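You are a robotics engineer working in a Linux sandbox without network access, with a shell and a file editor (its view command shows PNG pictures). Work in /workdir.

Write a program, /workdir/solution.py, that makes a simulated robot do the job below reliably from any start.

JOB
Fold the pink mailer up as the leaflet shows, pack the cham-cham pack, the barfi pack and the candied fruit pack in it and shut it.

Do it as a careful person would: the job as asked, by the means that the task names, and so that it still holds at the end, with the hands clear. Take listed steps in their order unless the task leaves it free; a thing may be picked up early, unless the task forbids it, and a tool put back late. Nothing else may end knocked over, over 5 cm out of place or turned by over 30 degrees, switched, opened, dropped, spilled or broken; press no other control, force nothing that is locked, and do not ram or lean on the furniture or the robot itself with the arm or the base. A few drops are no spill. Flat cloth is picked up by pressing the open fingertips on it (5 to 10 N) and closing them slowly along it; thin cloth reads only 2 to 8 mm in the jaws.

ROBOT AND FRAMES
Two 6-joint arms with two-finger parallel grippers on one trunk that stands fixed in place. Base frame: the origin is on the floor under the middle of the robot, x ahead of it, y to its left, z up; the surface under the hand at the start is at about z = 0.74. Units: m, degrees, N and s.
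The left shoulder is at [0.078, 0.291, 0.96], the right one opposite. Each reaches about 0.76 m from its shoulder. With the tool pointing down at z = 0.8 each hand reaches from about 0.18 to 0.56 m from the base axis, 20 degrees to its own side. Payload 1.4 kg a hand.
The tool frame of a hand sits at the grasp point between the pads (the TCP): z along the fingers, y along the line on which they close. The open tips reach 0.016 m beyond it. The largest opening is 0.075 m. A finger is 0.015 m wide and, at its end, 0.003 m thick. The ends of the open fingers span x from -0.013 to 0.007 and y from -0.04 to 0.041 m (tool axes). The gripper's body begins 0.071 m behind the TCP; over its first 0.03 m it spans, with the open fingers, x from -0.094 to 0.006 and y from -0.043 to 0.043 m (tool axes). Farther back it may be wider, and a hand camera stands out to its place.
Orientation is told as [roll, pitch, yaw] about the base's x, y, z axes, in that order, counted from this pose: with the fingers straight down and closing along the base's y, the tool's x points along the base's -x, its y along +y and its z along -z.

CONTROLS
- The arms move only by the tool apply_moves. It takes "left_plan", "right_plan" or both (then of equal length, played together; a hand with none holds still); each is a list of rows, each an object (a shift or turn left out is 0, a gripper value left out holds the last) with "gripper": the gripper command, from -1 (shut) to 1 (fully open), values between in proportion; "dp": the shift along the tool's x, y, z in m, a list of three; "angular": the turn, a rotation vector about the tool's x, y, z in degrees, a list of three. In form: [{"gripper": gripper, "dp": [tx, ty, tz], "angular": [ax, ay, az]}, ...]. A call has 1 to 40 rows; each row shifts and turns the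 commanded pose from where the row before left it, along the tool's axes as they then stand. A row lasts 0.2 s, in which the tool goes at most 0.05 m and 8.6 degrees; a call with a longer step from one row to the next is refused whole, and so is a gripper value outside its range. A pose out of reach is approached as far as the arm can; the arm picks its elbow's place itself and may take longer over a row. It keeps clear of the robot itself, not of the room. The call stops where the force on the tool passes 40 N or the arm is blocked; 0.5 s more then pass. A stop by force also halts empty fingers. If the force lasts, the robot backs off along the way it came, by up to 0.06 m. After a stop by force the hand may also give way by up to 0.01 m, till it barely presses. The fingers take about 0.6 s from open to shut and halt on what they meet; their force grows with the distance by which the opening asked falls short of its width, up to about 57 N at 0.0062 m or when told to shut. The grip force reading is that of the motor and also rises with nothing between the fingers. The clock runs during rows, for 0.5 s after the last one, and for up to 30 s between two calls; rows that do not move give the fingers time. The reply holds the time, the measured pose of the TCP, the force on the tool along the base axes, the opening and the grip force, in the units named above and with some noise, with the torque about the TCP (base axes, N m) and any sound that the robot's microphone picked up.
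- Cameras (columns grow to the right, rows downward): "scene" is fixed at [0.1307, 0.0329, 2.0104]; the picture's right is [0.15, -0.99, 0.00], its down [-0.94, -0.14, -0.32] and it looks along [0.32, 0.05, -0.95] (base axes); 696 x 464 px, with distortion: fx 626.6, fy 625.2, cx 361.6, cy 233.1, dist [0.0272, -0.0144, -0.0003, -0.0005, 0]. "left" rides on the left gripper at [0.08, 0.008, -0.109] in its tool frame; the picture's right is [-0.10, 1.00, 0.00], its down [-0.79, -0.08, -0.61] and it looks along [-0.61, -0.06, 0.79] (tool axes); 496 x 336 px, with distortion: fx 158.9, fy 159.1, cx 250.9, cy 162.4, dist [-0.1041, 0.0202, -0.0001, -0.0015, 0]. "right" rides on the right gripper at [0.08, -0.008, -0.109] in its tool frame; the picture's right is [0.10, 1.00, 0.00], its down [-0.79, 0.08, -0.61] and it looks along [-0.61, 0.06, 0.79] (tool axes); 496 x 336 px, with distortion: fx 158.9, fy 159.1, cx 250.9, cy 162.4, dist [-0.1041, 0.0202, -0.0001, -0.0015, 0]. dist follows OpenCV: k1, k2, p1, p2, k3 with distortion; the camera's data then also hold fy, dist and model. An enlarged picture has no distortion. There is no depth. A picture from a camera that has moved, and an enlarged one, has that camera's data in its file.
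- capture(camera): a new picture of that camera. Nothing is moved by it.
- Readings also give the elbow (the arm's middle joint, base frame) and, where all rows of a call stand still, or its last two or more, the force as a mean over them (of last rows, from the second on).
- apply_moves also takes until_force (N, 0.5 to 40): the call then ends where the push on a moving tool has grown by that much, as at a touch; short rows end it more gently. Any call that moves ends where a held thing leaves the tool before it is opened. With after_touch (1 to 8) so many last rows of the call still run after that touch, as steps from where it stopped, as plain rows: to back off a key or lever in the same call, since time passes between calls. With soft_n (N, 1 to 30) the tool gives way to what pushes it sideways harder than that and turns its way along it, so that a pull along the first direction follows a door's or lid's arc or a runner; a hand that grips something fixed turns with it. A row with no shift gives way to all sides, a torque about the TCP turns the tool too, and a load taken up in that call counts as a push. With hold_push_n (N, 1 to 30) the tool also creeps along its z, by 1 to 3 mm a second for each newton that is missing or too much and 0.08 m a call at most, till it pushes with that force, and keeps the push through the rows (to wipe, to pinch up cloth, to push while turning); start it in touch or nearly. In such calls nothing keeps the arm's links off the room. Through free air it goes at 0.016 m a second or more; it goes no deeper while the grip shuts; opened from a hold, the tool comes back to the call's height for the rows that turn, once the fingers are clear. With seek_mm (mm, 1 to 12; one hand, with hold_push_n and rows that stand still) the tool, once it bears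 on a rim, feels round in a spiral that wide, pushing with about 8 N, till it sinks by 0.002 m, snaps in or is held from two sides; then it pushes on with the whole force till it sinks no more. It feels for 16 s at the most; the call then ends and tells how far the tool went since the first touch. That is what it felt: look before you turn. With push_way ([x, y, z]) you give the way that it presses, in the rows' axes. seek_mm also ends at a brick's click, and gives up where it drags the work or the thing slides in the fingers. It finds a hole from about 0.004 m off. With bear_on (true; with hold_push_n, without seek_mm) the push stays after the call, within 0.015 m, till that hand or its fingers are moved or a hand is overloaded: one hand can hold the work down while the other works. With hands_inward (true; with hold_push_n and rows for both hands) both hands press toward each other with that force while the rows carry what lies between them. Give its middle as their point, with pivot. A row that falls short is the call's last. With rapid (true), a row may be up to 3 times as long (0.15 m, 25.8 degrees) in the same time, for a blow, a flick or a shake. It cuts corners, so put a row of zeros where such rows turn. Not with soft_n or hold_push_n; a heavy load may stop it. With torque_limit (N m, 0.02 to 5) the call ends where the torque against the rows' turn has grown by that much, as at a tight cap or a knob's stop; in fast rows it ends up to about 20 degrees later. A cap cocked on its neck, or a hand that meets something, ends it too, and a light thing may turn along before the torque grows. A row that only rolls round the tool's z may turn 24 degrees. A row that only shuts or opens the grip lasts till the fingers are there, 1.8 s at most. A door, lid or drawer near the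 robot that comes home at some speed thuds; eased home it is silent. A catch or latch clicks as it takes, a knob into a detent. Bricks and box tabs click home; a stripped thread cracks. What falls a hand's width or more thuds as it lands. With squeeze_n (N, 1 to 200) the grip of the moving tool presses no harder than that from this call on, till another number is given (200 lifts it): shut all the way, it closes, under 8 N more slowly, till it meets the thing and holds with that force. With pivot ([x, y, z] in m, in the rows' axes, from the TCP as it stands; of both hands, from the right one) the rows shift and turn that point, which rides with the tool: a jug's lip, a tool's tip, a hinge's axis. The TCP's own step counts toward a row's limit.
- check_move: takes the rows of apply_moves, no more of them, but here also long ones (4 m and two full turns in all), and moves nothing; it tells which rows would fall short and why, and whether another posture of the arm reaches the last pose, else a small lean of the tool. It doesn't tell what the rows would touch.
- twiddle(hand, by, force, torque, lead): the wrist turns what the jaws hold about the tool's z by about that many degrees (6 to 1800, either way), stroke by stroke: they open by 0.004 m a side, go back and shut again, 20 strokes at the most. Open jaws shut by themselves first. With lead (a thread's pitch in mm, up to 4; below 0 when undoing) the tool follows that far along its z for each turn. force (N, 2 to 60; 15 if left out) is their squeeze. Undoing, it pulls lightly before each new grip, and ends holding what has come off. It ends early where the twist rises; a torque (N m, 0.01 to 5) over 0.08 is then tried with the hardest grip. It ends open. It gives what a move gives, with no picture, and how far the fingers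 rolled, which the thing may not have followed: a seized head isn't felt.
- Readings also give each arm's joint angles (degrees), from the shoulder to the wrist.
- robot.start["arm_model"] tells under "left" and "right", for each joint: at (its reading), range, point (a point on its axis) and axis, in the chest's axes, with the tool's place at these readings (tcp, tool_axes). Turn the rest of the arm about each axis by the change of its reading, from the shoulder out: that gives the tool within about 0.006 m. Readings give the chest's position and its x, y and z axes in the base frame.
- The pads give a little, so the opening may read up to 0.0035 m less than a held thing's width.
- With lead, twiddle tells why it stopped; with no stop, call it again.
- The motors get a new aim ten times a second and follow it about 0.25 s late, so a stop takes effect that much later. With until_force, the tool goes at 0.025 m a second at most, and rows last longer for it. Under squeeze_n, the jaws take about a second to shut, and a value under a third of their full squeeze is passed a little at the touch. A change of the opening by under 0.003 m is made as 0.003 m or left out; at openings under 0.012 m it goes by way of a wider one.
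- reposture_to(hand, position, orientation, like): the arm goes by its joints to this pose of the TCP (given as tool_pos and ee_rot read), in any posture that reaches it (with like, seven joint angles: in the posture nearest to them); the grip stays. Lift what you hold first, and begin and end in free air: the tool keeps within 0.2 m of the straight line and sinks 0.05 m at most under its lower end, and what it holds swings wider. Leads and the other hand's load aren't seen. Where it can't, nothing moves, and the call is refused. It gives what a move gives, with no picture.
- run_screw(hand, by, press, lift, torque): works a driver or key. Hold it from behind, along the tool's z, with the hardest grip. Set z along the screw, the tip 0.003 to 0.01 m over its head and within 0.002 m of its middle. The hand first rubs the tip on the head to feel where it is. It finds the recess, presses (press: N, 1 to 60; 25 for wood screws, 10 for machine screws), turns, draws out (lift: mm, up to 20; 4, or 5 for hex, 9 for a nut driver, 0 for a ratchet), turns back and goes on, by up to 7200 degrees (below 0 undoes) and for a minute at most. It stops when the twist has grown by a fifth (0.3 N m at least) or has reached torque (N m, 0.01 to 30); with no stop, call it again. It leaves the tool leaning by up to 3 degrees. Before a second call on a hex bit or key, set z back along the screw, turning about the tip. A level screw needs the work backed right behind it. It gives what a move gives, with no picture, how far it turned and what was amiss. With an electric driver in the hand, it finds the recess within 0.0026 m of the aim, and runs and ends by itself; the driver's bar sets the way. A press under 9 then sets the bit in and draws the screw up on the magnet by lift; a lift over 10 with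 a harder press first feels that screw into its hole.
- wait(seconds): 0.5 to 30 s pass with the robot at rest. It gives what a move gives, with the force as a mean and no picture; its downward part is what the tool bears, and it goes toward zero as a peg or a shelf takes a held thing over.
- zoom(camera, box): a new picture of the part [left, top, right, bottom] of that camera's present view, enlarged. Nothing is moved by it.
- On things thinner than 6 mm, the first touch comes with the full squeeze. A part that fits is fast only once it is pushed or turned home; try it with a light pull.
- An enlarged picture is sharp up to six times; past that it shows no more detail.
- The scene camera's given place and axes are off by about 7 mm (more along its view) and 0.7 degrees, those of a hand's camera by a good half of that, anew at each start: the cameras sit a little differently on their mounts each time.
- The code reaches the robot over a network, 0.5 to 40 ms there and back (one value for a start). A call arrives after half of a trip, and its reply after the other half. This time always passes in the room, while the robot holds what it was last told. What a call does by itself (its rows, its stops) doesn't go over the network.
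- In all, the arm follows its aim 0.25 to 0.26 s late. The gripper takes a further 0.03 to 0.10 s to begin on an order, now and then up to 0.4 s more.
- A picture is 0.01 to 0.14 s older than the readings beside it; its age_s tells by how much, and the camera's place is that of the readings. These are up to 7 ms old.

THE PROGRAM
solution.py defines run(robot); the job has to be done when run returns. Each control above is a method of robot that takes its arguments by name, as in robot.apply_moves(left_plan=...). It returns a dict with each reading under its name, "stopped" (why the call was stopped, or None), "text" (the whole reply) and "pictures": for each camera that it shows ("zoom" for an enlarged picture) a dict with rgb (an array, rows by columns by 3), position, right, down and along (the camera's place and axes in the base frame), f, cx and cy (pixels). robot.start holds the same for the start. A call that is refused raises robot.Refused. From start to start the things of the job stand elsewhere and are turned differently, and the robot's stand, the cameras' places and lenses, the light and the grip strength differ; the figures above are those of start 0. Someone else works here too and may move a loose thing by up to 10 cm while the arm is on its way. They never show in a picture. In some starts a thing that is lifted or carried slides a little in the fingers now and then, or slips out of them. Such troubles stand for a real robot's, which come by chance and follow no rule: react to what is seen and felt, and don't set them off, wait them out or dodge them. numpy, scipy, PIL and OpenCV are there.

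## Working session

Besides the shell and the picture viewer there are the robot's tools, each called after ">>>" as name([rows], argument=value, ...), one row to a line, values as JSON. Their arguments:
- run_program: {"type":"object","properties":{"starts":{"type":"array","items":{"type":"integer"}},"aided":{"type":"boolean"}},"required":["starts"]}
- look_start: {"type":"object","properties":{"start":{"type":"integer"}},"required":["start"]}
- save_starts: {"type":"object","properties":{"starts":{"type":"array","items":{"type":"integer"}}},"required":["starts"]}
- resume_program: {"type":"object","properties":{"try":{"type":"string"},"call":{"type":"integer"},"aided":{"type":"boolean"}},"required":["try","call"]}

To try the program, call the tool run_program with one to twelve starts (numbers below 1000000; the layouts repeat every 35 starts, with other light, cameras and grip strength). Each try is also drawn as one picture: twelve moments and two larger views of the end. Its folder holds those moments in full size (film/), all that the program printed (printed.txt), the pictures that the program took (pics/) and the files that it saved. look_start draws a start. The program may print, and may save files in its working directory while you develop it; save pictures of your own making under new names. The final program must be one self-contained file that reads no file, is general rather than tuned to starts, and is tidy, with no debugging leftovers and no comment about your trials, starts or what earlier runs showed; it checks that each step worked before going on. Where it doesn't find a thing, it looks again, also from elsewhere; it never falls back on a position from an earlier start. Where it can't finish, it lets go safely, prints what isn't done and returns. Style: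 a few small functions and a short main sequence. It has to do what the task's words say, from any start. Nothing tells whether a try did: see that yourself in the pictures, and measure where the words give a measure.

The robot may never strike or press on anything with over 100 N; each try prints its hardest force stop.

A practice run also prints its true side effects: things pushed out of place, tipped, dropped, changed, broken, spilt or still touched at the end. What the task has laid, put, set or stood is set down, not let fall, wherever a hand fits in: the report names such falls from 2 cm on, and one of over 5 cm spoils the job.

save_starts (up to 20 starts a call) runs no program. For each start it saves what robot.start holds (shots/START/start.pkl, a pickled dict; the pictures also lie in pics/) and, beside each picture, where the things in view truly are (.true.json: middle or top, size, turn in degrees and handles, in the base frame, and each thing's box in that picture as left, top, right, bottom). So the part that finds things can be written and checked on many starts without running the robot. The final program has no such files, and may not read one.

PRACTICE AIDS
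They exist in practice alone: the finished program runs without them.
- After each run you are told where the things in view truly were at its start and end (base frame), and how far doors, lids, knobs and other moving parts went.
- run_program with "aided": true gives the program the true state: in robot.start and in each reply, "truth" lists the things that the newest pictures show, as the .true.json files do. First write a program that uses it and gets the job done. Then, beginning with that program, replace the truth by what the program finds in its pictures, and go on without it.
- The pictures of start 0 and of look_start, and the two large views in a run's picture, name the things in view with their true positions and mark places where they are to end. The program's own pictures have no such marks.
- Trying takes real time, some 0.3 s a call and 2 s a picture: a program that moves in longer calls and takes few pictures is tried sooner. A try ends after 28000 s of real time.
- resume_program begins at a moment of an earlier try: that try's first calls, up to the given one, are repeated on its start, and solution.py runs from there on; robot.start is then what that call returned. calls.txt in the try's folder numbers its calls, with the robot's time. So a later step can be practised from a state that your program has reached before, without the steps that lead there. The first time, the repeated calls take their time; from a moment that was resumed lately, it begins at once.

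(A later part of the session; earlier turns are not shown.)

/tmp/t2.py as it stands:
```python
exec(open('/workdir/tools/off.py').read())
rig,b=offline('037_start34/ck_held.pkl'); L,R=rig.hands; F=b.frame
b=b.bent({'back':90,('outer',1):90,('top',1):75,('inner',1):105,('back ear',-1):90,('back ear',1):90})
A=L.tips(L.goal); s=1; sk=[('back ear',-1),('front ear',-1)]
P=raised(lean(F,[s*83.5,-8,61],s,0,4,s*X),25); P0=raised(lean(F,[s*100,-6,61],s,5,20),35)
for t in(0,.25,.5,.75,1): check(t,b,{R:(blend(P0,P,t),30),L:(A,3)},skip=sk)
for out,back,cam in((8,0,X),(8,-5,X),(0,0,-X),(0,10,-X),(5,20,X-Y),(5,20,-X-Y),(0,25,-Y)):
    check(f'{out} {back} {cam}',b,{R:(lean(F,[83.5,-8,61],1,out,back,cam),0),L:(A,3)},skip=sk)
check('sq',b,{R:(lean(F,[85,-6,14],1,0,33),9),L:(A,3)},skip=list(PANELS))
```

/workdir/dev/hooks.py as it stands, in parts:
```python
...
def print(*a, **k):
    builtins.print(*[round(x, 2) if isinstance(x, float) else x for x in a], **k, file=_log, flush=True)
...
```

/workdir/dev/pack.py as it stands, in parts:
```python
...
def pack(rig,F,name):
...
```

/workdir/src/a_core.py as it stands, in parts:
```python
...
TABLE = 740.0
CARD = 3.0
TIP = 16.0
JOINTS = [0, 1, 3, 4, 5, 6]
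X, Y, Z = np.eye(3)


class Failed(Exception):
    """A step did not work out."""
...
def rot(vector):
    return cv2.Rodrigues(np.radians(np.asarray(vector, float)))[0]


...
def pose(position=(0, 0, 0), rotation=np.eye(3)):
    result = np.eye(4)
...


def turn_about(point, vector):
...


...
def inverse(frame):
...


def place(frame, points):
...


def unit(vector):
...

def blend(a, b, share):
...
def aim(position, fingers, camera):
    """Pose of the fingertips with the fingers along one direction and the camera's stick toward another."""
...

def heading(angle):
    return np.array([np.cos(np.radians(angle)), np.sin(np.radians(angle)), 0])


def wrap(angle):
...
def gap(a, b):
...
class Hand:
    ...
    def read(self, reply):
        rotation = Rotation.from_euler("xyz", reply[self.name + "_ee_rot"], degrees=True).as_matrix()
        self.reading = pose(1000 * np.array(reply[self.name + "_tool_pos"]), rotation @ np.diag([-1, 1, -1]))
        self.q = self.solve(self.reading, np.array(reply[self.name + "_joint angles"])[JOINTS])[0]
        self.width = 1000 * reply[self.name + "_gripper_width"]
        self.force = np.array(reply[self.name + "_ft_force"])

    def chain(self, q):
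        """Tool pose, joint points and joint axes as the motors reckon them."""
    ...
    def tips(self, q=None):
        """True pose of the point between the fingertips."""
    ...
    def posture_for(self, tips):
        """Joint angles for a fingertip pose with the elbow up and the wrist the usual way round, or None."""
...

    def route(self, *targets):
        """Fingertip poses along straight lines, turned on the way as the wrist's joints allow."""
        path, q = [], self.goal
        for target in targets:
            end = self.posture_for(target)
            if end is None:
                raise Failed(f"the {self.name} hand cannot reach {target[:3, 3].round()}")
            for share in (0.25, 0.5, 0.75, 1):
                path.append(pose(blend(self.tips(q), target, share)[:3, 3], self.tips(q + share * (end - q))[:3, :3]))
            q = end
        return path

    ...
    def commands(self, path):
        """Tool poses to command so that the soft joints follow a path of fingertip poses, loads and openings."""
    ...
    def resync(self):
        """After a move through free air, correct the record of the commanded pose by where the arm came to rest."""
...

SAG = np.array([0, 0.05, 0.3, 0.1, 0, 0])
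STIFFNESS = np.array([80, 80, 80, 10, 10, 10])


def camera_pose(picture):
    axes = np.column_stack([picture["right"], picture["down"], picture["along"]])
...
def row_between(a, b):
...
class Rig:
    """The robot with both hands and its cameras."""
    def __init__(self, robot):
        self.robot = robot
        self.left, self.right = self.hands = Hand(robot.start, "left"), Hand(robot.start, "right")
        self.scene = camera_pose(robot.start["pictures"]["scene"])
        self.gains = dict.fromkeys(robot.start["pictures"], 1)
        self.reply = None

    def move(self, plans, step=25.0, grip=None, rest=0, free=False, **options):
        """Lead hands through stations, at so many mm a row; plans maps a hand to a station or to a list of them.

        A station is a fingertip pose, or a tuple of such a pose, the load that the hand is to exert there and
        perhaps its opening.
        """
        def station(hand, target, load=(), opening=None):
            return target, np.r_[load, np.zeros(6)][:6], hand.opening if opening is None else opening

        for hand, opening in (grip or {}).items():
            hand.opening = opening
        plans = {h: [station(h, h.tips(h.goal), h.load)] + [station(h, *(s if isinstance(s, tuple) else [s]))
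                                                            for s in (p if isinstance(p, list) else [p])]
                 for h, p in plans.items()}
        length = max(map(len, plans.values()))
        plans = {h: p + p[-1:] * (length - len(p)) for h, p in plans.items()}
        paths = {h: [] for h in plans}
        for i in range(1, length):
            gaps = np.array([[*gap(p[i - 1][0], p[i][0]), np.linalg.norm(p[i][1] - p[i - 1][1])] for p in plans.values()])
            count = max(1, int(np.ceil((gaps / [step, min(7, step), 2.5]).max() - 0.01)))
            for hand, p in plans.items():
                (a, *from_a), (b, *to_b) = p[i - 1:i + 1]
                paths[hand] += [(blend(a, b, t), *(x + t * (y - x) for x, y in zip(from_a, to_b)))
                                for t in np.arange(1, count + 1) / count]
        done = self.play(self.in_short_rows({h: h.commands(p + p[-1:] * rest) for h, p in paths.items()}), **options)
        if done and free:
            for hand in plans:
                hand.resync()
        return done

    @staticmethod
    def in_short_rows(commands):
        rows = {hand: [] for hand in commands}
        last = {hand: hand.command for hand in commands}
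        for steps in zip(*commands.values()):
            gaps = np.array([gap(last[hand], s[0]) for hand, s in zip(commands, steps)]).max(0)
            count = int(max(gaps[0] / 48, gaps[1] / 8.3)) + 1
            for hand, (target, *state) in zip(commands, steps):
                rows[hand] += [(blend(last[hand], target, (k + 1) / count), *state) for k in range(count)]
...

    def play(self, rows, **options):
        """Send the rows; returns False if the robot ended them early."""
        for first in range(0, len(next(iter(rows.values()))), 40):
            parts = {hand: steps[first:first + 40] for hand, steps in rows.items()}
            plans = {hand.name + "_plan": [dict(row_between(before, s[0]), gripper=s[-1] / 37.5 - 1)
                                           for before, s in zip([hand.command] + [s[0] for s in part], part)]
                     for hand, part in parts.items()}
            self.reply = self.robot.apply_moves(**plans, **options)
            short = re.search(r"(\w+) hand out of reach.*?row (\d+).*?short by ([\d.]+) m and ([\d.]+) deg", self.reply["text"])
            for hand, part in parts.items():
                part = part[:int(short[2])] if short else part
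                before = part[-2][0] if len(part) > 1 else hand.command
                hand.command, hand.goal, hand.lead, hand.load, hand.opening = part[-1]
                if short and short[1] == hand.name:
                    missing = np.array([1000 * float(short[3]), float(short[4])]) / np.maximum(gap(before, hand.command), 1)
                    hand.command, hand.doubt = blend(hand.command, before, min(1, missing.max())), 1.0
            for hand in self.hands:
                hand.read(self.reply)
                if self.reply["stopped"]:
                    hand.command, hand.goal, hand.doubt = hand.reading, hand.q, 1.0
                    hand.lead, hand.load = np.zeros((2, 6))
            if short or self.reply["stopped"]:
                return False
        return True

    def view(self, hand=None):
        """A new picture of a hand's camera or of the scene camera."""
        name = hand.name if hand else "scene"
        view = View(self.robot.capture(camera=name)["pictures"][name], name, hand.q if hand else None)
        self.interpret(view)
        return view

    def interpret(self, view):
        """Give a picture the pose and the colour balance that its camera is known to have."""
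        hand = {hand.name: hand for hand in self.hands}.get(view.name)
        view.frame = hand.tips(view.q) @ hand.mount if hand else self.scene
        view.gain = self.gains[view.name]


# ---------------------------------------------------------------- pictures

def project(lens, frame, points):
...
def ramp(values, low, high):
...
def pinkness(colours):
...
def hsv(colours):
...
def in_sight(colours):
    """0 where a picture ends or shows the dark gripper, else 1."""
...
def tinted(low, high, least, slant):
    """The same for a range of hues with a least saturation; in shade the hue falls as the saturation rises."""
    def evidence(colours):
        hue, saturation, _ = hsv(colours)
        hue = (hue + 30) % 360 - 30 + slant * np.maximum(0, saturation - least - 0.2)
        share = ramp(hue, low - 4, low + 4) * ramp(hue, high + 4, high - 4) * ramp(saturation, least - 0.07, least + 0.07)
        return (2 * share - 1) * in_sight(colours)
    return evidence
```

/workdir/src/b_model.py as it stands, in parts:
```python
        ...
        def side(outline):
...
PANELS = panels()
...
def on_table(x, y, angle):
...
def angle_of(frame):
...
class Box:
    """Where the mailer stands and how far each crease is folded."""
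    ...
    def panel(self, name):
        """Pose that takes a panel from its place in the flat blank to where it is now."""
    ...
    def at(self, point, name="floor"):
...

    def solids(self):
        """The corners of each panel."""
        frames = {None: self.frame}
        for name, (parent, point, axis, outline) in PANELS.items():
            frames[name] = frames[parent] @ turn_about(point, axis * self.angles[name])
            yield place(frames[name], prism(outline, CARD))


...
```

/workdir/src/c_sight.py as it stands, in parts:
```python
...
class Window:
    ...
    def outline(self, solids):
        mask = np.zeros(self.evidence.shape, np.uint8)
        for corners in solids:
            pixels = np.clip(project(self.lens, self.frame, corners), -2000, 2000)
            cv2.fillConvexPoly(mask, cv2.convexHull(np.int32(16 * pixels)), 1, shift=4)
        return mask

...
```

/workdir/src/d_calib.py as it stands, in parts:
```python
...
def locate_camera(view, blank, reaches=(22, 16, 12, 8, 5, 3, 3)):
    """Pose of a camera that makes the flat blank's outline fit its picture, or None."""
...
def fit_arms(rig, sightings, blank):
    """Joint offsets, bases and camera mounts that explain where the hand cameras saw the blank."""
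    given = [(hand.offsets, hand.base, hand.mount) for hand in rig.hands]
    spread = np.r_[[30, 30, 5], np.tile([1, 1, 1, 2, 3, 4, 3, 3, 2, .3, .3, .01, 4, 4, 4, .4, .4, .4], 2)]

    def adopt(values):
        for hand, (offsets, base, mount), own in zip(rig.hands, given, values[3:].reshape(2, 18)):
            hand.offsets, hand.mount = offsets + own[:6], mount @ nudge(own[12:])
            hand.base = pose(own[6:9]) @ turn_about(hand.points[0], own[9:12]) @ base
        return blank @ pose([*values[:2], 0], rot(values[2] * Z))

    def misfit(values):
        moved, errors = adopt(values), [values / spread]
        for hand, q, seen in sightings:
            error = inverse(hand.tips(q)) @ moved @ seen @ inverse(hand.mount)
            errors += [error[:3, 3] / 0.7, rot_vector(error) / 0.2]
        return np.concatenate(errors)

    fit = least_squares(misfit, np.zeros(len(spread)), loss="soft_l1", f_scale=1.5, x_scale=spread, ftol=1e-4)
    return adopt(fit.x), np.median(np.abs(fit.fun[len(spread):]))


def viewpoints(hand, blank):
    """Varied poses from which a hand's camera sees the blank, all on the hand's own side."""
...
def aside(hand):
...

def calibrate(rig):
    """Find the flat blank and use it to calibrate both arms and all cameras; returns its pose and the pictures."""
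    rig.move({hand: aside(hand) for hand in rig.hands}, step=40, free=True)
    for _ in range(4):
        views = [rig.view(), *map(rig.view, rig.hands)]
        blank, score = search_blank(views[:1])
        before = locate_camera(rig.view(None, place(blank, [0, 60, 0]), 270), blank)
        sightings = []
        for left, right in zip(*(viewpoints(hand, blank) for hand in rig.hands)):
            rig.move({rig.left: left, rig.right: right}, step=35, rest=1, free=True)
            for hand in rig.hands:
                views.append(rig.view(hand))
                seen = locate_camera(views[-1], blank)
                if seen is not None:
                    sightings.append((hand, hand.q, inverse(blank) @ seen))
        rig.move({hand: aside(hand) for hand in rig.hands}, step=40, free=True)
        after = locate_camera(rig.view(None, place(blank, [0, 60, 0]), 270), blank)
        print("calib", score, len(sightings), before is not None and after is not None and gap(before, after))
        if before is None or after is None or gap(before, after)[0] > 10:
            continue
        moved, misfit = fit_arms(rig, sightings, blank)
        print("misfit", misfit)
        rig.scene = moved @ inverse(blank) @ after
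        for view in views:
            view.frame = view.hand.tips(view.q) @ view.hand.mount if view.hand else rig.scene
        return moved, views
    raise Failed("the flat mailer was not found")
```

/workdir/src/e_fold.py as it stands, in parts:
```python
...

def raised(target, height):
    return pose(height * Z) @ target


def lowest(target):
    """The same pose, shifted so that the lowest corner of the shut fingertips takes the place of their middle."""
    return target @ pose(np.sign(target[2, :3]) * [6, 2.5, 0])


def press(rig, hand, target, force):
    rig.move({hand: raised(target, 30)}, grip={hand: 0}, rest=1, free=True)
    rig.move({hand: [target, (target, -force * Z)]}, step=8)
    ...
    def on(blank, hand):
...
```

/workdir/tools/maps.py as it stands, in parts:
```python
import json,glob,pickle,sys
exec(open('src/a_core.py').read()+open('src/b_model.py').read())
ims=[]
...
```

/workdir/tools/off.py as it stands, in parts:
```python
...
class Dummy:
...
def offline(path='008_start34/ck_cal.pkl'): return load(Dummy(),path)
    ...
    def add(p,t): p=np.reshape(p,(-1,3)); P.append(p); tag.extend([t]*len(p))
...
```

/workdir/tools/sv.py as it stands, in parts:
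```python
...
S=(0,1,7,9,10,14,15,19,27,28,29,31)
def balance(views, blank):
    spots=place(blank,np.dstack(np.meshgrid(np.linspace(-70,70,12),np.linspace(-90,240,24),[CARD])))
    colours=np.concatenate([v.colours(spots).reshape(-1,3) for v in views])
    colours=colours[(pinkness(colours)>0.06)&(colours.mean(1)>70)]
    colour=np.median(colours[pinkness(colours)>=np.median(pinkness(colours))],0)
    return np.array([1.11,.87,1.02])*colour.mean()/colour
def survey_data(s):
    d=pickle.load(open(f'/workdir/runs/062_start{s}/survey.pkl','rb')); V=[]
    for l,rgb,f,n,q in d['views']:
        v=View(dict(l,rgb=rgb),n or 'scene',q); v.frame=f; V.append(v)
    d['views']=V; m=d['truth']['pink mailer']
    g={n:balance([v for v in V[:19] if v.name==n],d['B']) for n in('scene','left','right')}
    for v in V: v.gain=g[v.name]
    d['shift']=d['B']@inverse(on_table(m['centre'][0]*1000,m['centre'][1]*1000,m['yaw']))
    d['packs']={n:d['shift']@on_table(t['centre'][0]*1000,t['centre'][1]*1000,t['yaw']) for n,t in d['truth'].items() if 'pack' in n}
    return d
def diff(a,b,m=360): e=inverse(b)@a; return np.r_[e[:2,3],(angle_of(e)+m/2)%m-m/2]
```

View /workdir/view/a.png

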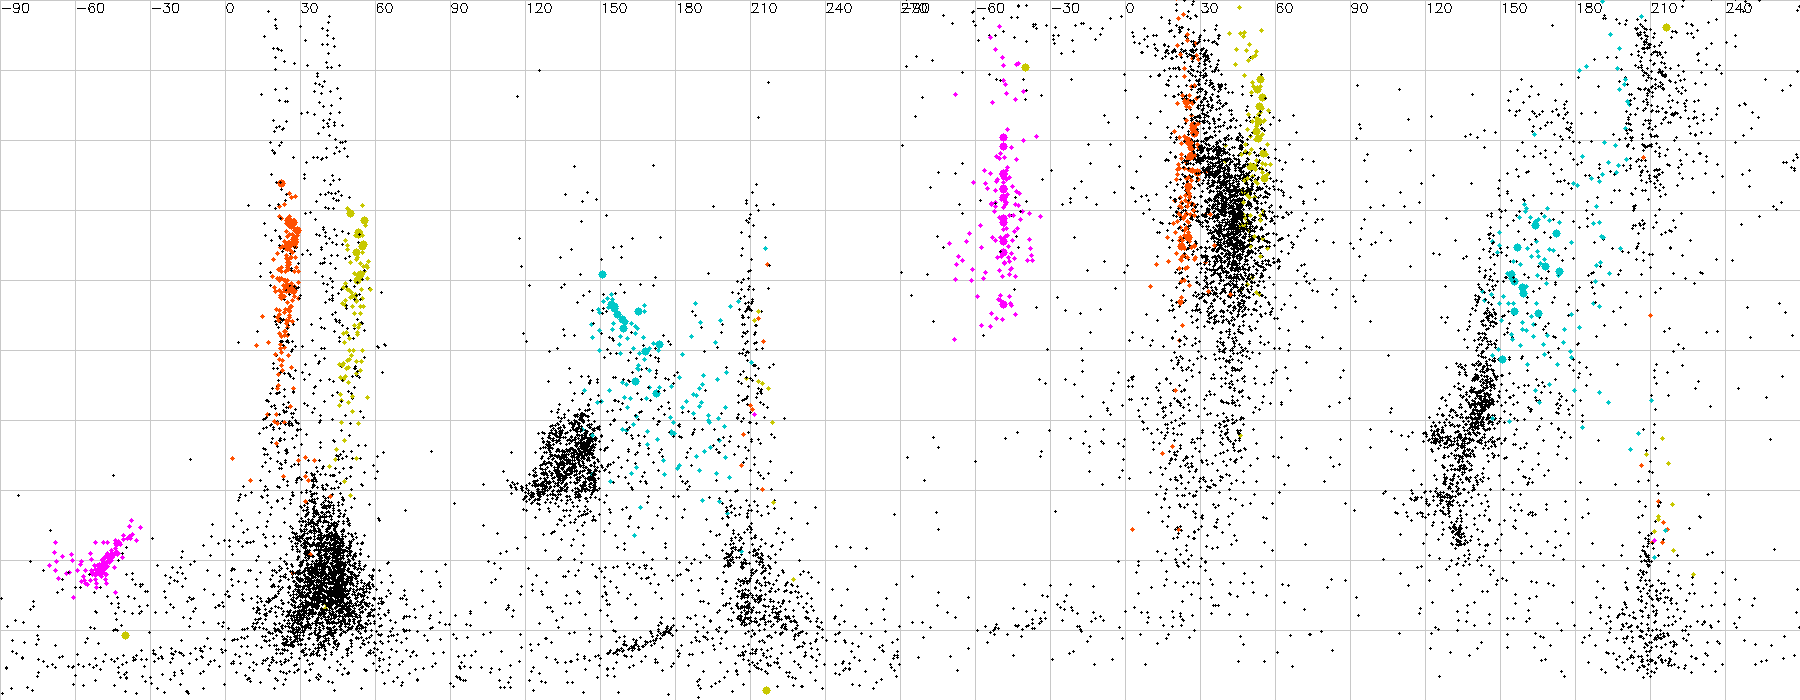

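```bash
cd /workdir; sed -i 's/mask = np.zeros(self.evidence.shape, np.uint8)/mask = np.zeros(self.evidence.shape[:2], np.uint8)/' src/c_sight.py; rm -f view/a.png; python3 tools/t2.py
```

```text
(no output)
```

View /workdir/view/a.png

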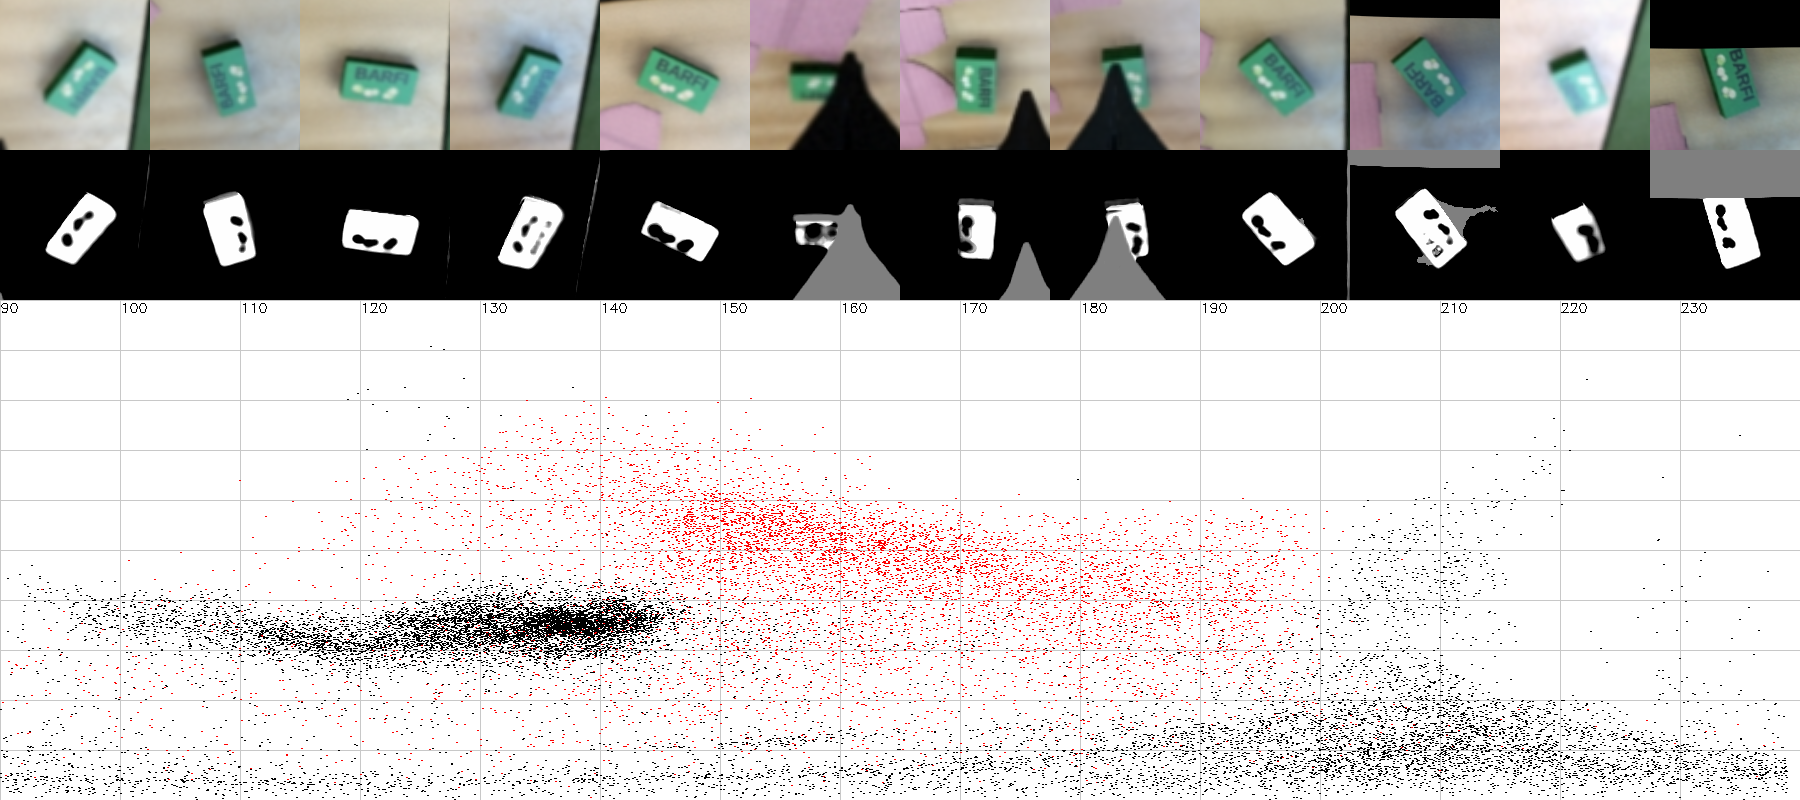

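```bash
cd /workdir; cat runs/*/log.txt | grep -E "STOP|TEXT" | sed -E 's/[0-9]+(\.[0-9]+)?/N/g' | sort | uniq -c | sort -rn | head -20; grep -l "left the tool" runs/*/log.txt; sed -n 1,12p runs/062_start0/calls.txt; grep -h -B1 -A1 "left the tool" runs/*/calls.txt | head; cat runs/062_start0/printed.txt | head -30
```

```text
      5   TEXT N right hand out of reach, approached as far as the arm can: row N (row N: the arm would meet the other arm; short by N m and N degrees)
      5   TEXT N left hand out of reach, approached as far as the arm can: row N (row N: the arm would meet the other arm; short by N m and N degrees)
      4   TEXT N right hand out of reach, approached as far as the arm can: row N (row N: the arm would meet the robot's body; short by N m and N degrees)
      4   STOP N stopped in row N (right hand): the force on the tool passed its limit at N N (the readings are from after the stop); the commanded pose is now the measured one
      4   STOP N stopped in row N (right hand): the arm was blocked (hand on something outside); the commanded pose is now the measured one
      3   TEXT N heard: click
      1   TEXT N right hand out of reach, approached as far as the arm can: row N (row N: joint N at its end (N is at the shoulder); short by N m and N degrees)
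      1   TEXT N left hand out of reach, approached as far as the arm can: row N (row N: the arm would meet the robot's body; short by N m and N degrees)
      1   STOP N stopped in row N (right hand): the held thing left the tool; the commanded pose is now the measured one
runs/045_start34/log.txt
1 2.2 s apply_moves
2 2.2 s capture
3 2.3 s capture
4 2.3 s capture
5 2.9 s zoom
6 6.6 s apply_moves
7 6.6 s capture
8 6.7 s capture
9 9.4 s apply_moves
10 9.4 s capture
11 9.6 s capture
12 13.2 s apply_moves
```

```bash
cd /workdir; python3 - <<'EOF'
s=open('src/a_core.py').read()
a=s.index("    def play(self"); b=s.index("    def view(self")
s=s[:a]+'''    def play(self, rows, **options):
        """Send the rows, going on after those that fall a little short or after which a grip comes free."""
        while any(rows.values()):
            parts = {hand: steps[:40] for hand, steps in rows.items()}
            plans = {hand.name + "_plan": [dict(row_between(before, s[0]), gripper=s[-1] / 37.5 - 1)
                                           for before, s in zip([hand.command] + [s[0] for s in part], part)]
                     for hand, part in parts.items()}
            reply = self.robot.apply_moves(**plans, **options)
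            stop = re.search(r"row (\\d+)", reply["stopped"] or "")
            short = re.search(r"(\\w+) hand out of reach.*?row (\\d+).*?short by ([\\d.]+) m and ([\\d.]+) deg", reply["text"])
            played = max(1, int(stop[1] if stop else short[2] if short else 40))
            for hand, part in parts.items():
                before, now = ([(hand.command,)] + part[:played])[-2:]
                hand.command, hand.goal, hand.lead, hand.load, hand.opening = now
                if short and short[1] == hand.name:
                    missing = np.array([1000 * float(short[3]), float(short[4])]) / np.maximum(gap(before[0], now[0]), 1)
                    hand.command, hand.doubt = blend(now[0], before[0], min(1, missing.max())), 1.0
            for hand in self.hands:
                hand.read(reply)
                if reply["stopped"]:
                    hand.command, hand.doubt = hand.reading, 1.0
            if reply["stopped"] and "left the tool" not in reply["stopped"] or short and float(short[3]) > 0.03:
                for hand in self.hands:
                    hand.goal, (hand.lead, hand.load) = hand.q, np.zeros((2, 6))
                raise Failed(reply["stopped"] or short[0])
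            rows = {hand: steps[played:] for hand, steps in rows.items()}
            rows = self.in_short_rows(rows) if stop or short else rows

    def travel(self, targets, grip=None):
        """Take hands through free air to a pose, or through a list of them."""
        routes = {hand: hand.route(*(poses if isinstance(poses, list) else [poses])) for hand, poses in targets.items()}
        self.move(routes, step=35, grip=grip, rest=1)
        for hand in targets:
            hand.resync()

    def grip(self, openings, rest=3, **options):
        """Open or shut the jaws of hands where they are."""
        self.move({hand: (hand.tips(hand.goal), hand.load) for hand in openings}, grip=openings, rest=rest, **options)

    def back_off(self, hands, back=0, up=0):
        """Take the load off hands and draw them back along their fingers, then up."""
        starts = {hand: hand.tips(hand.goal) for hand in hands}
        self.move({hand: [start, start @ pose(-back * Z), raised(start @ pose(-back * Z), up)]
                   for hand, start in starts.items()}, step=15)

'''+s[b:]
s=s.replace("def move(self, plans, step=25.0, grip=None, rest=0, free=False, **options):","def move(self, plans, step=25.0, grip=None, rest=0, **options):")
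a=s.index("        done = self.play("); b=s.index("    @staticmethod")
s=s[:a]+"        self.play(self.in_short_rows({h: h.commands(p + p[-1:] * rest) for h, p in paths.items()}), **options)\n\n"+s[b:]
s=s.replace("        self.reply = None\n","")
s=s.replace("        self.force = np.array(reply[self.name + \"_ft_force\"])\n","")
s=s.replace('''def heading(angle):
    return np.array([np.cos(np.radians(angle)), np.sin(np.radians(angle)), 0])
''','''def raised(target, height):
    return pose(height * Z) @ target


def polar(centre, radius, angle):
    return np.add(centre, radius * np.array([np.cos(np.radians(angle)), np.sin(np.radians(angle))]))


def slope(angle):
    return np.tan(np.radians(angle))
''')
s=s.replace('''    def route(self, *targets):''','''    def reaches(self, *targets):
        """Whether the arm gets to all these poses with something to spare."""
        for target in targets:
            far = np.linalg.norm(place(target, [-44, 0, -185]) - self.points[1]) > 545
            q = None if far else self.posture_for(target)
            if q is None or q[2] < 28 or abs(q[3]) > 80 or abs(q[5]) > 108:
                return False
        return True

    def route(self, *targets):''')
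s=s.replace('''        hue = (hue + 30) % 360 - 30 + slant * np.maximum(0, saturation - least - 0.2)
        share = ramp(hue, low - 4, low + 4) * ramp(hue, high + 4, high - 4) * ramp(saturation, least - 0.07, least + 0.07)
''','''        hue, shade = (hue + 30) % 360 - 30, np.maximum(0, saturation - least - 0.18)
        share = ramp(hue + slant * shade, low - 4, low + 4) * ramp(hue + 35 * shade, high + 4, high - 4)
        share *= ramp(saturation, least - 0.07, least + 0.07)
''')
s=s.replace('''SAG = np.array([0, 0.05, 0.3, 0.1, 0, 0])
STIFFNESS = np.array([80, 80, 80, 10, 10, 10])


''','').replace("JOINTS = [0, 1, 3, 4, 5, 6]\n","JOINTS = [0, 1, 3, 4, 5, 6]\nSAG = np.array([0, 0.05, 0.3, 0.1, 0, 0])\nSTIFFNESS = np.array([80, 80, 80, 10, 10, 10])\n")
open('src/a_core.py','w').write(s)

s=open('src/b_model.py').read()
a=s.index("    def solids(self)")
s=s[:a]+'''    def local(self, point, name):
        """Where a point of a panel is in the mailer's frame."""
        return place(inverse(self.frame), self.at(point, name))

    def solids(self):
        """The corners of each panel."""
        frames = {None: self.frame}
        for name, (parent, point, axis, outline) in PANELS.items():
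            frames[name] = frames[parent] @ turn_about(point, axis * self.angles[name])
            yield place(frames[name], np.column_stack([outline, np.full(len(outline), CARD - 0.5)]))


def cuboid(frame, size):
    return place(frame, [[x, y, z] for x in (-0.5, 0.5) for y in (-0.5, 0.5) for z in (0, 1)] * np.array(size))


class Pack:
    """A pack's size along u, v and z once it is packed, its colour, its spot in the mailer and where it lies now."""

    def __init__(self, name, size, colour, spot):
        self.name, self.size, self.colour, self.spot, self.frame = name, size, colour, spot, None

    def solids(self, frame=None):
        return [cuboid(self.frame if frame is None else frame, self.size)]


def packs():
    return [Pack("cham-cham pack", (100, 45, 24), tinted(42, 75, 0.36, 35), (9, 13, 3)),
            Pack("barfi pack", (75, 40, 20), tinted(148, 203, 0.26, 200), (-29, 12, 27)),
            Pack("candied fruit pack", (40, 55, 20), tinted(-15, 35, 0.4, 0), (43, 11, 27))]
'''
open('src/b_model.py','w').write(s)

s=open('src/d_calib.py').read()
a=s.index("def calibrate(")
s=s[:a]+'''def balance(views, blank):
    """Gains that give the blank its usual colour in the pictures of one camera."""
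    spots = place(blank, np.dstack(np.meshgrid(np.linspace(-70, 70, 12), np.linspace(-90, 240, 24), [CARD])))
    colours = np.concatenate([view.colours(spots).reshape(-1, 3) for view in views])
    colours = colours[(pinkness(colours) > 0.06) & (colours.mean(1) > 70)]
    if len(colours) < 50:
        return 1
    colour = np.median(colours[pinkness(colours) >= np.median(pinkness(colours))], 0)
    return np.array([1.11, 0.87, 1.02]) * colour.mean() / colour


def calibrate(rig):
    """Find the flat blank and use it to calibrate both arms and all cameras; returns its pose and the pictures."""
    def overview(shift):
        rig.travel({hand: pose([shift, hand.side * shift, 0]) @ aside(hand) for hand in rig.hands})
        return [rig.view(), *map(rig.view, rig.hands)]

    for shift in (0, 40, -40, 80):
        first = overview(shift)
        blank, score = search(mosaic(first, pink, CARD), Box, range(0, 360, 3))
        if score < 0.4:
            continue
        views, sightings = [], []
        for poses in zip(*(viewpoints(hand, blank) for hand in rig.hands)):
            rig.travel(dict(zip(rig.hands, poses)))
            for hand in rig.hands:
                views.append(rig.view(hand))
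                seen = locate_camera(views[-1], blank)
                if seen is not None:
                    sightings.append((hand, hand.q, inverse(blank) @ seen))
        views += overview(shift)
        before, after = locate_camera(first[0], blank), locate_camera(views[-3], blank)
        unmoved = before is not None and after is not None and gap(inverse(blank) @ before, inverse(blank) @ after)[0] < 25
        if not unmoved or min(sum(hand is seer for seer, *_ in sightings) for hand in rig.hands) < 4:
            continue
        moved = fit_arms(rig, sightings, blank)
        rig.scene = moved @ inverse(blank) @ after
        rig.gains = {name: balance([view for view in views if view.name == name], blank) for name in rig.gains}
        for view in views:
            rig.interpret(view)
        return moved, views
    raise Failed("the flat mailer is nowhere to be seen")
'''
s=s.replace("    return adopt(fit.x), np.median(np.abs(fit.fun[len(spread):]))","    return adopt(fit.x)")
open('src/d_calib.py','w').write(s)
EOF
cat > src/c_sight.py <<'EOF'


# ---------------------------------------------------------------- finding things

CELL = 5
GRID = np.dstack(np.meshgrid(np.arange(100, 900, CELL), np.arange(-650, 650, CELL), [TABLE]))


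def filled(shape, point_sets):
    mask = np.zeros(shape[:2], np.uint8)
    for points in point_sets:
        cv2.fillConvexPoly(mask, cv2.convexHull(np.int32(16 * np.clip(points, -2000, 2000))), 1, shift=4)
    return mask


def clearance(cells):
    """Each cell's distance from the nearest of the given cells."""
    return CELL * cv2.distanceTransform(np.uint8(cells == 0), cv2.DIST_L2, 5)


def footprint(solids, margin=0):
    """The cells of the table under solids or within a margin of them."""
    cells = filled(GRID.shape, [(corners - GRID[0, 0])[:, :2] / CELL for corners in solids])
    return clearance(cells) <= margin if margin else cells > 0


def cell_of(points):
    column, row = np.round((points - GRID[0, 0])[..., :2] / CELL).astype(int).T
    return np.clip(row, 0, GRID.shape[0] - 1), np.clip(column, 0, GRID.shape[1] - 1)


def mosaic(views, evidence, height):
    """What the pictures tell on average about each cell of a level plane."""
    colours = [view.colours(GRID + height * Z) for view in views]
    return sum(map(evidence, colours)) / (sum(map(in_sight, colours)) + 0.3)


def search(evidence, solids, angles):
    """The pose on the table in which a thing covers the evidence best, and how well; solids gives its shape."""
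    best, half = (-np.inf, None), int(np.linalg.norm(np.vstack(solids(np.eye(4))), axis=1).max() / CELL) + 4
    for angle in angles:
        shape = footprint(solids(pose(GRID[half, half], rot(angle * Z))))[:2 * half + 1, :2 * half + 1]
        template = (1.4 * shape - 0.4 * (clearance(shape) <= 15)) / shape.sum()
        score = cv2.filter2D(np.float32(evidence), -1, np.float32(template), borderType=cv2.BORDER_CONSTANT)
        cell = np.unravel_index(score.argmax(), score.shape)
        best = max(best, (score[cell], on_table(*GRID[cell][:2], angle)), key=lambda found: found[0])
    return best[::-1]


class Window:
    """Evidence from the part of a picture round a point, redrawn without distortion."""

    def __init__(self, view, centre, radius, colour, size):
        eye = view.frame[:3, 3]
        self.frame = aim(eye, centre - eye, view.frame[:3, 0])
        self.lens = {"f": size / 2 / min(1.4, radius / np.linalg.norm(centre - eye)), "cx": size / 2, "cy": size / 2}
        rays = np.dstack(np.meshgrid(*[np.arange(size) - size / 2] * 2, [self.lens["f"]]))
        self.evidence = np.float32(colour(view.colours(place(self.frame, rays))))

    def outline(self, solids):
        return filled(self.evidence.shape, [project(self.lens, self.frame, corners) for corners in solids])

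    def score(self, solids):
        mask = self.outline(solids)
        return cv2.mean(self.evidence, mask)[0] * cv2.countNonZero(mask)


def agreement(windows, solids):
    """How much of what can be seen of the solids has the right colour, from -1 to 1."""
    seen = np.concatenate([window.evidence[window.outline(solids) > 0] for window in windows])
    return seen.sum() / (np.abs(seen).sum() + 300)


def climb(score, best, steps, rounds):
    """Values that score better than any near them, by a pattern search with halving steps."""
    top = score(best)
    for scale in 0.5 ** np.arange(rounds):
        before = None
        while before != top:
            before = top
            for move in scale * np.vstack([steps, -steps]):
                while (value := score(best + move)) > top:
                    best, top = best + move, value
    return best


def shifted(frame, values):
    return frame @ pose([*values[:2], 0], rot(values[2] * Z))


def fit_box(views, box, names=()):
    """The mailer with its pose and the named creases fitted to its outline in the pictures, and their agreement."""
    def varied(values):
        return Box(shifted(box.frame, values), box.angles | dict(zip(names, np.clip(values[3:], 0, 130))))

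    def score(values):
        solids = list(varied(values).solids())
        return sum(window.score(solids) for window in windows) - 0.5 * np.abs(values - expected)[3:].sum()

    corners = np.vstack(list(box.solids()))
    centre = (corners.min(0) + corners.max(0)) / 2
    windows = [Window(view, centre, np.linalg.norm(corners - centre, axis=1).max() + 110, pink, 480) for view in views]
    expected = np.array([0, 0, 0] + [box.angles[name] for name in names], float)
    steps = np.diag([4, 4, 2] + [8] * len(names))
    values = climb(score, expected, 8 * steps[:3], 5)
    for i in range(3, len(values)):
        values = max([values] + [np.r_[values[:i], angle, values[i + 1:]] for angle in range(0, 130, 10)], key=score)
    found = varied(climb(score, values, steps, 5))
    return found, agreement(windows, list(found.solids()))


def fit_pack(views, pack, frame):
    """The pose of a pack fitted to its outline in the pictures, and their agreement."""
    def score(values):
        return sum(window.score(pack.solids(shifted(frame, values))) for window in windows)

    windows = [Window(view, frame[:3, 3], 100, pack.colour, 200) for view in views]
    for window in windows:
        plain = cv2.morphologyEx(window.evidence, cv2.MORPH_CLOSE, cv2.getStructuringElement(cv2.MORPH_ELLIPSE, (19, 19)))
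        window.evidence = np.where(plain > 0, plain, window.evidence)
    found = shifted(frame, climb(score, np.zeros(3), np.diag([8, 8, 16]), 6))
    return found, agreement(windows, pack.solids(found))


def find_pack(views, pack, within=None):
    """Look for a pack on the table, perhaps only within a distance of where it was; tells whether it is there."""
    evidence = mosaic(views, pack.colour, pack.size[2] * 0.7)
    if within:
        evidence[~footprint(pack.solids(), within)] = -1
    frame, agreed = fit_pack(views, pack, search(evidence, pack.solids, range(0, 180, 12))[0])
    if agreed > 0.4:
        pack.frame = frame
    return agreed > 0.4


def bare(colours):
    """1 for the colours of the table tops, with or without the window's glare, else 0."""
    hue, saturation, value = hsv(colours)
    wood = (abs(hue - 42) < 22) & (saturation > 0.09) & (saturation < 0.4) & (value > 0.42)
    green = (abs(hue - 122) < 28) & (abs(saturation - 0.34) < 0.1) & (value > 0.17)
    glare = (value > np.where((abs(hue - 215) < 35) & (saturation > 0.05), 0.45, 0.7)) & (saturation < 0.35)
    return (wood | green | glare & (pinkness(colours) < 0.06)) * in_sight(colours)
EOF
python3 - <<'EOF'
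s=open('/workdir/src/b_model.py').read()
s=s.replace('''def cuboid(frame, size):''','''def flat(frame):
    return list(Box(frame).solids())


def cuboid(frame, size):''')
open('/workdir/src/b_model.py','w').write(s)
s=open('/workdir/src/d_calib.py').read()
s=s.replace("search(mosaic(first, pink, CARD), Box,","search(mosaic(first, pink, CARD), flat,")
open('/workdir/src/d_calib.py','w').write(s)
EOF
cat > tools/t0.py <<'EOF'
exec(open('/workdir/tools/sv.py').read())
for s in S:
    d=survey_data(s); V=d['views']
    r=locate_camera(V[0],d['B']); print(s, r is not None and np.round(gap(inverse(d['B'])@r,inverse(d['B'])@V[0].frame),1), end='; ')
rig,B=offline(); h=rig.right
for q in ([0,30,28,20,90,0],[0,60,18,0,90,0],[0,60,28,60,90,0],[0,60,28,-60,90,0],[0,60,28,0,40,90]):
    T=h.tips(np.array(q,float)); print(np.linalg.norm(place(T,[-44,0,-185])-h.points[1]), np.linalg.norm(place(T,[-44,0,-185])-h.chain(np.array(q,float))[1][1]))
print(h.points)
EOF
python3 tools/t0.py
```

```text
0 [5.  0.2]; 1 [0.8 0. ]; 7 [3.3 0.1]; 9 [1.8 0.1]; 10 [2.6 0.1]; 14 [2.8 0.1]; 15 [1.9 0.1]; 19 [1.8 0.1]; 27 [11.9  0.6]; 28 [3.  0.2]; 29 [8.8 0.4]; 31 [2.2 0.1]; 568.9025065917041 567.4802718217825
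586.6880445858392 584.7954581838794
528.6565494055851 526.6175135077455
571.6959313651553 569.8256741019535
581.6513494418833 579.6475005707227
[[  60.1 -300.1  919. ]
 [  78.2 -291.5  959.9]
 [ 103.6 -279.4 1222.4]
 [ 331.3 -171.5 1234.4]
 [ 367.4 -154.4 1160.6]
 [ 331.7 -171.  1125.1]]
```

```bash
cd /workdir; sed -i 's/self.points\[1\]) > 545/self.points[1]) > 590/' src/a_core.py; python3 - <<'EOF'
s=open('/workdir/src/d_calib.py').read()
s=s.replace("search(mosaic(first, pink, CARD), flat,","search(mosaic(first if shift else first[:1], pink, CARD), flat,")
s=s.replace('''        before, after = locate_camera(first[0], blank), locate_camera(views[-3], blank)
        unmoved = before is not None and after is not None and gap(inverse(blank) @ before, inverse(blank) @ after)[0] < 25
        if not unmoved or min(sum(hand is seer for seer, *_ in sightings) for hand in rig.hands) < 4:
            continue
        moved = fit_arms(rig, sightings, blank)
        rig.scene = moved @ inverse(blank) @ after
''','''        scene = [locate_camera(view, blank) for view in (first[0], views[-3])]
        if any(seen is None for seen in scene) or any(sum(hand is h for h, *_ in sightings) < 4 for hand in rig.hands):
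            continue
        before, after = (project(first[0].lens, seen, np.vstack(flat(blank))) for seen in scene)
        if np.abs(after - before).max() > 2.5:
            continue
        moved = fit_arms(rig, sightings, blank)
        rig.scene = moved @ inverse(blank) @ scene[1]
''')
open('/workdir/src/d_calib.py','w').write(s)
EOF
rm src/e_fold.py
cat > src/e_work.py <<'EOF'


# ---------------------------------------------------------------- the work place

BLANK_CENTRE = np.array([0, 45, 0])


def lookouts(hand, box):
    """Poses for a look at the mailer from its side and from the front, the better one first."""
    x, y = np.clip(box.at([0, 35, 0])[:2], [330, -60], [480, 110])
    beside = aim([x, y + hand.side * 170, TABLE + 230], [0, -0.58 * hand.side, -1], hand.side * Y)
    before = aim([max(x - 70, 330), y + hand.side * 215, TABLE + 190], [0.21, 0, -1], -X)
    return [beside, before] if box.angles["back"] < 30 else [before, beside]


class Work:
    """The robot at its table, with what it has seen of the mailer, the packs and the room round them."""

    def __init__(self, rig):
        blank, self.views = calibrate(rig)
        self.rig, self.box, self.loose = rig, Box(blank), packs()
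        survey = self.views
        for pack in self.loose:
            if not find_pack(survey, pack):
                self.hunt(pack)
        table = mosaic(survey, bare, 0) > 0.45
        self.edge = GRID[0, (table[abs(GRID[:, 0, 1]) < 350].mean(0) > 0.25).argmax(), 0]
        known = footprint(flat(blank), 12) | footprint([pack.solids()[0] for pack in self.loose], 20)
        others = np.uint8(~table & ~known & (GRID[..., 0] > self.edge + 15))
        self.others = cv2.morphologyEx(others, cv2.MORPH_OPEN, np.ones((5, 5))) > 0
        right = GRID[self.others & (abs(GRID[..., 0] - 380) < 130) & (GRID[..., 1] < -150)][:, 1].max(initial=-650)
        self.front_site = self.farthest(420, np.clip(right + 275, 0, 50), -65)
        self.ear_site = self.farthest(np.clip(self.edge + 80, 385, 410), np.clip(right + 275, 0, 50), -90)
        self.turning_centre = self.farthest_centre()
        self.tray_site = on_table(np.clip(self.edge + 70, 385, 410), np.clip(right + 335, 0, 95), -90)

    def farthest(self, x, y, angle):
        """A place for the flat blank, as far from the robot as the things behind it allow."""
        while x > 325 and (footprint(flat(on_table(x, y, angle)), 5) & self.others).any():
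            x -= 5
        return on_table(x, y, angle)

    def farthest_centre(self):
        """A place for the blank's centre where it has room to turn."""
        centre, room = place(self.front_site, BLANK_CENTRE), clearance(self.others)
        while centre[0] > 340 and room[cell_of(centre)] < 235:
            centre -= 5 * X
        return centre

    def look(self, expected=None, hands=None):
        """Draw hands back and fit the mailer to their pictures; expected holds the angles of creases just worked on."""
        expected, hands = expected or {}, hands or self.rig.hands
        guess = self.box.bent(expected)
        for choice in (0, 1):
            self.rig.travel({hand: lookouts(hand, guess)[choice] for hand in hands}, grip=dict.fromkeys(hands, 0))
            self.views = self.views[:choice * len(hands)] + [self.rig.view(hand) for hand in hands]
            self.box, agreed = fit_box(self.views, guess, list(expected))
            if agreed > 0.8:
                return
        if agreed < 0.5:
            raise Failed("the mailer does not look as it should")

    def hunt(self, pack):
        """Look for a pack all over the table, from one place after another."""
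        views = []
        for x, y, turn in ((330, 250, 0), (400, 330, 25), (330, 200, -25), (290, 380, 0)):
            self.rig.travel({h: aim([x, h.side * y, TABLE + 200], -Z, rot(h.side * turn * Z) @ -X) for h in self.rig.hands})
            views += [self.rig.view(), *map(self.rig.view, self.rig.hands)]
            if find_pack(views, pack):
                return
        raise Failed(f"the {pack.name} is nowhere to be seen")

    def attempt(self, action, *arguments):
        """Carry out an action; if the robot cannot finish it, let go and draw back. Tells whether it finished."""
        try:
            action(self, *arguments)
            return True
        except (Failed, self.rig.robot.Refused):
            release(self.rig)
            return False


def release(rig):
    """Open both hands and take them up and away from the work."""
    for hand in rig.hands:
        try:
            rig.move({hand: hand.tips()}, grip={hand: min(75, hand.width + 20)}, rest=2, squeeze_n=200)
            rig.back_off([hand], 40, np.clip(TABLE + 110 - hand.tips()[2, 3], 0, 60))
        except (Failed, rig.robot.Refused):
            continue


# ---------------------------------------------------------------- fingertips

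def lean(frame, point, s, out, back, camera=-Y):
    """Fingertip pose at a point of the mailer, the wrist leaning out to side s and back toward the robot."""
    return frame @ aim(point, [-s * slope(out), slope(back), -1], camera)


def lowest(target):
    """The same pose, shifted so that the lowest corner of the shut fingertips takes the place of their middle."""
    return target @ pose(np.sign(target[2, :3]) * [6, 2.5, 0])


def by_pad(target, behind, opening):
    """The same pose, shifted so that the pad on the side `behind` takes the place of the fingertips' middle."""
    return target @ pose([6 * np.clip(6 * target[2, 0], -1, 1), -np.sign(target[:3, 1] @ behind) * opening / 2, 0])


def over(target, height=100):
    """The same pose, at least so high above the table."""
    return raised(target, max(0, TABLE + height - target[2, 3]))


def hand_on(rig, s):
    """The hand on side s of the mailer and the other one."""
    return (rig.right, rig.left)[::s]


def take_card(rig, grips):
    """Move open hands onto panels and shut them."""
    rig.move(grips, step=12)
    rig.grip(dict.fromkeys(grips, 0))
    if any(not 0.7 < hand.width < 7 for hand in grips):
        raise Failed("the card is not in the jaws")


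def slide(rig, paths, force, friction=0.55):
    """Press shut fingertips on something and slide it along the table; paths maps hands to lists of poses."""
    rig.travel({hand: [over(path[0], 70), raised(path[0], 20)] for hand, path in paths.items()}, grip=dict.fromkeys(paths, 0))
    rig.move({hand: [path[0], (path[0], -force * Z)] for hand, path in paths.items()}, step=10)
    rig.move({hand: [(b, force * (friction * unit(b[:3, 3] - a[:3, 3]) - Z)) for a, b in zip(path, path[1:])]
              for hand, path in paths.items()}, step=8, rest=1)
    rig.back_off(paths, up=50)


def leaning_in(hand, points, camera=None):
    """Poses of a fingertip on points, leaning toward its shoulder as far as it must to reach them, or None."""
    inward = unit((points[0] - hand.points[0]) * [1, 1, 0])
    for tilt in range(14, 40 if camera is None else 60, 5):
        path = [lowest(aim(point, slope(tilt) * inward - Z, -X if camera is None else camera)) for point in points]
        if hand.reaches(path[0], path[len(path) // 2], path[-1], over(path[0], 70)):
            return path
EOF
cat > src/f_packs.py <<'EOF'


# ---------------------------------------------------------------- handling the packs

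def hand_balls(opening):
    """Balls (x, y, z, radius) that cover a hand, in the frame of its fingertips."""
    half = opening / 2
    jaw = [(0, half + 2, -6, 7), (-8, half + 3, -22, 13), (-20, half + 6, -45, 20), (-15, half + 12, -80, 27),
           (-65, half + 12, -80, 30)]
    return np.array(jaw + [(x, -y, z, r) for x, y, z, r in jaw]
                    + [(-44, 0, -135, 35), (-44, 0, -190, 50), (35, 0, -138, 20), (87, 0, -136, 26)])


class Surroundings:
    """What a hand must keep clear of while it handles one pack, as clearances at several heights."""

    def __init__(self, work, pack, box):
        packs_ = [other.solids()[0] for other in work.loose if other is not pack]
        panels_ = [(corners[:, 2].max() - TABLE, corners) for corners in box.solids()]
        self.layers = [(100, clearance(work.others)), (25, clearance(footprint(packs_)))] + [
            (high, clearance(footprint([corners for top, corners in panels_ if top > low]))) for low, high in ((10, 62), (70, 280))]
        self.taken = (np.minimum(self.layers[0][1], self.layers[1][1]) < 15) | (GRID[..., 0] < work.edge + 15)

    def admit(self, tips, opening):
        balls = hand_balls(opening)
        centres, radii = place(tips, balls[:, :3]), balls[:, 3]
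        return not any(((centres[:, 2] - radii < TABLE + height) & (room[cell_of(centres)] < radii)).any()
                       for height, room in self.layers)


def holding(pack, turn, pitch):
    """Fingertip pose in a pack's frame for a grip with the camera toward its x, turned by an angle."""
    return pose(rotation=rot(turn * Z)) @ aim([0, 0, pack.size[2] - 11], -Z - slope(pitch) * X, X)


def opening_for(pack, turn):
    return min(75, pack.size[0 if turn % 180 else 1] + 22)


def choose_grip(rig, pack, frames, around, any_side=False):
    """A hand, turn and pitch with which a pack can be held in all these frames, or None."""
    turns = (0, 180, 90, 270) if any_side and pack.size[0] < 60 else (0, 180)
    for hand in rig.hands[::1 if frames[0][1, 3] > 0 else -1]:
        for pitch in (12, 22, 32, 40):
            for turn in turns:
                grips = [frame @ holding(pack, turn, pitch) for frame in frames]
                if all(around.admit(grip, opening_for(pack, turn)) for grip in grips) \
                        and hand.reaches(*grips, *(raised(grip, 70) for grip in grips)):
                    return hand, turn, pitch


def pick_up(work, pack, also=None):
    """Look at a pack from close by, grip it and lift it; returns the hand, turn and pitch of the grip.

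    With also, the grip is one that serves to put it down in that frame as well.
    """
    rig, around = work.rig, Surroundings(work, pack, work.box)
    for _ in range(4):
        choice = choose_grip(rig, pack, [pack.frame] + ([] if also is None else [also]), around, also is not None)
        if choice is None:
            raise Failed(f"there is no room to grip the {pack.name}")
        hand, turn, pitch = choice
        grip, opening = pack.frame @ holding(pack, turn, pitch), opening_for(pack, turn)
        rig.travel({hand: raised(grip, 70)}, grip={hand: 75})
        before = pack.frame
        if not find_pack([rig.view(hand)], pack, within=120):
            work.hunt(pack)
        elif abs(wrap(angle_of(pack.frame) - angle_of(before))) > 90:
            pack.frame = shifted(pack.frame, [0, 0, 180])
        if np.all(np.less(gap(before, pack.frame), (15, 12))):
            break
    grip = pack.frame @ holding(pack, turn, pitch)
    rig.move({hand: [raised(grip, 40), grip]}, grip={hand: opening}, step=15, rest=1)
    rig.grip({hand: 0}, rest=8, squeeze_n=7)
    rig.move({hand: raised(grip, 20)}, step=10)
    check_held(hand, pack, turn)
    return choice


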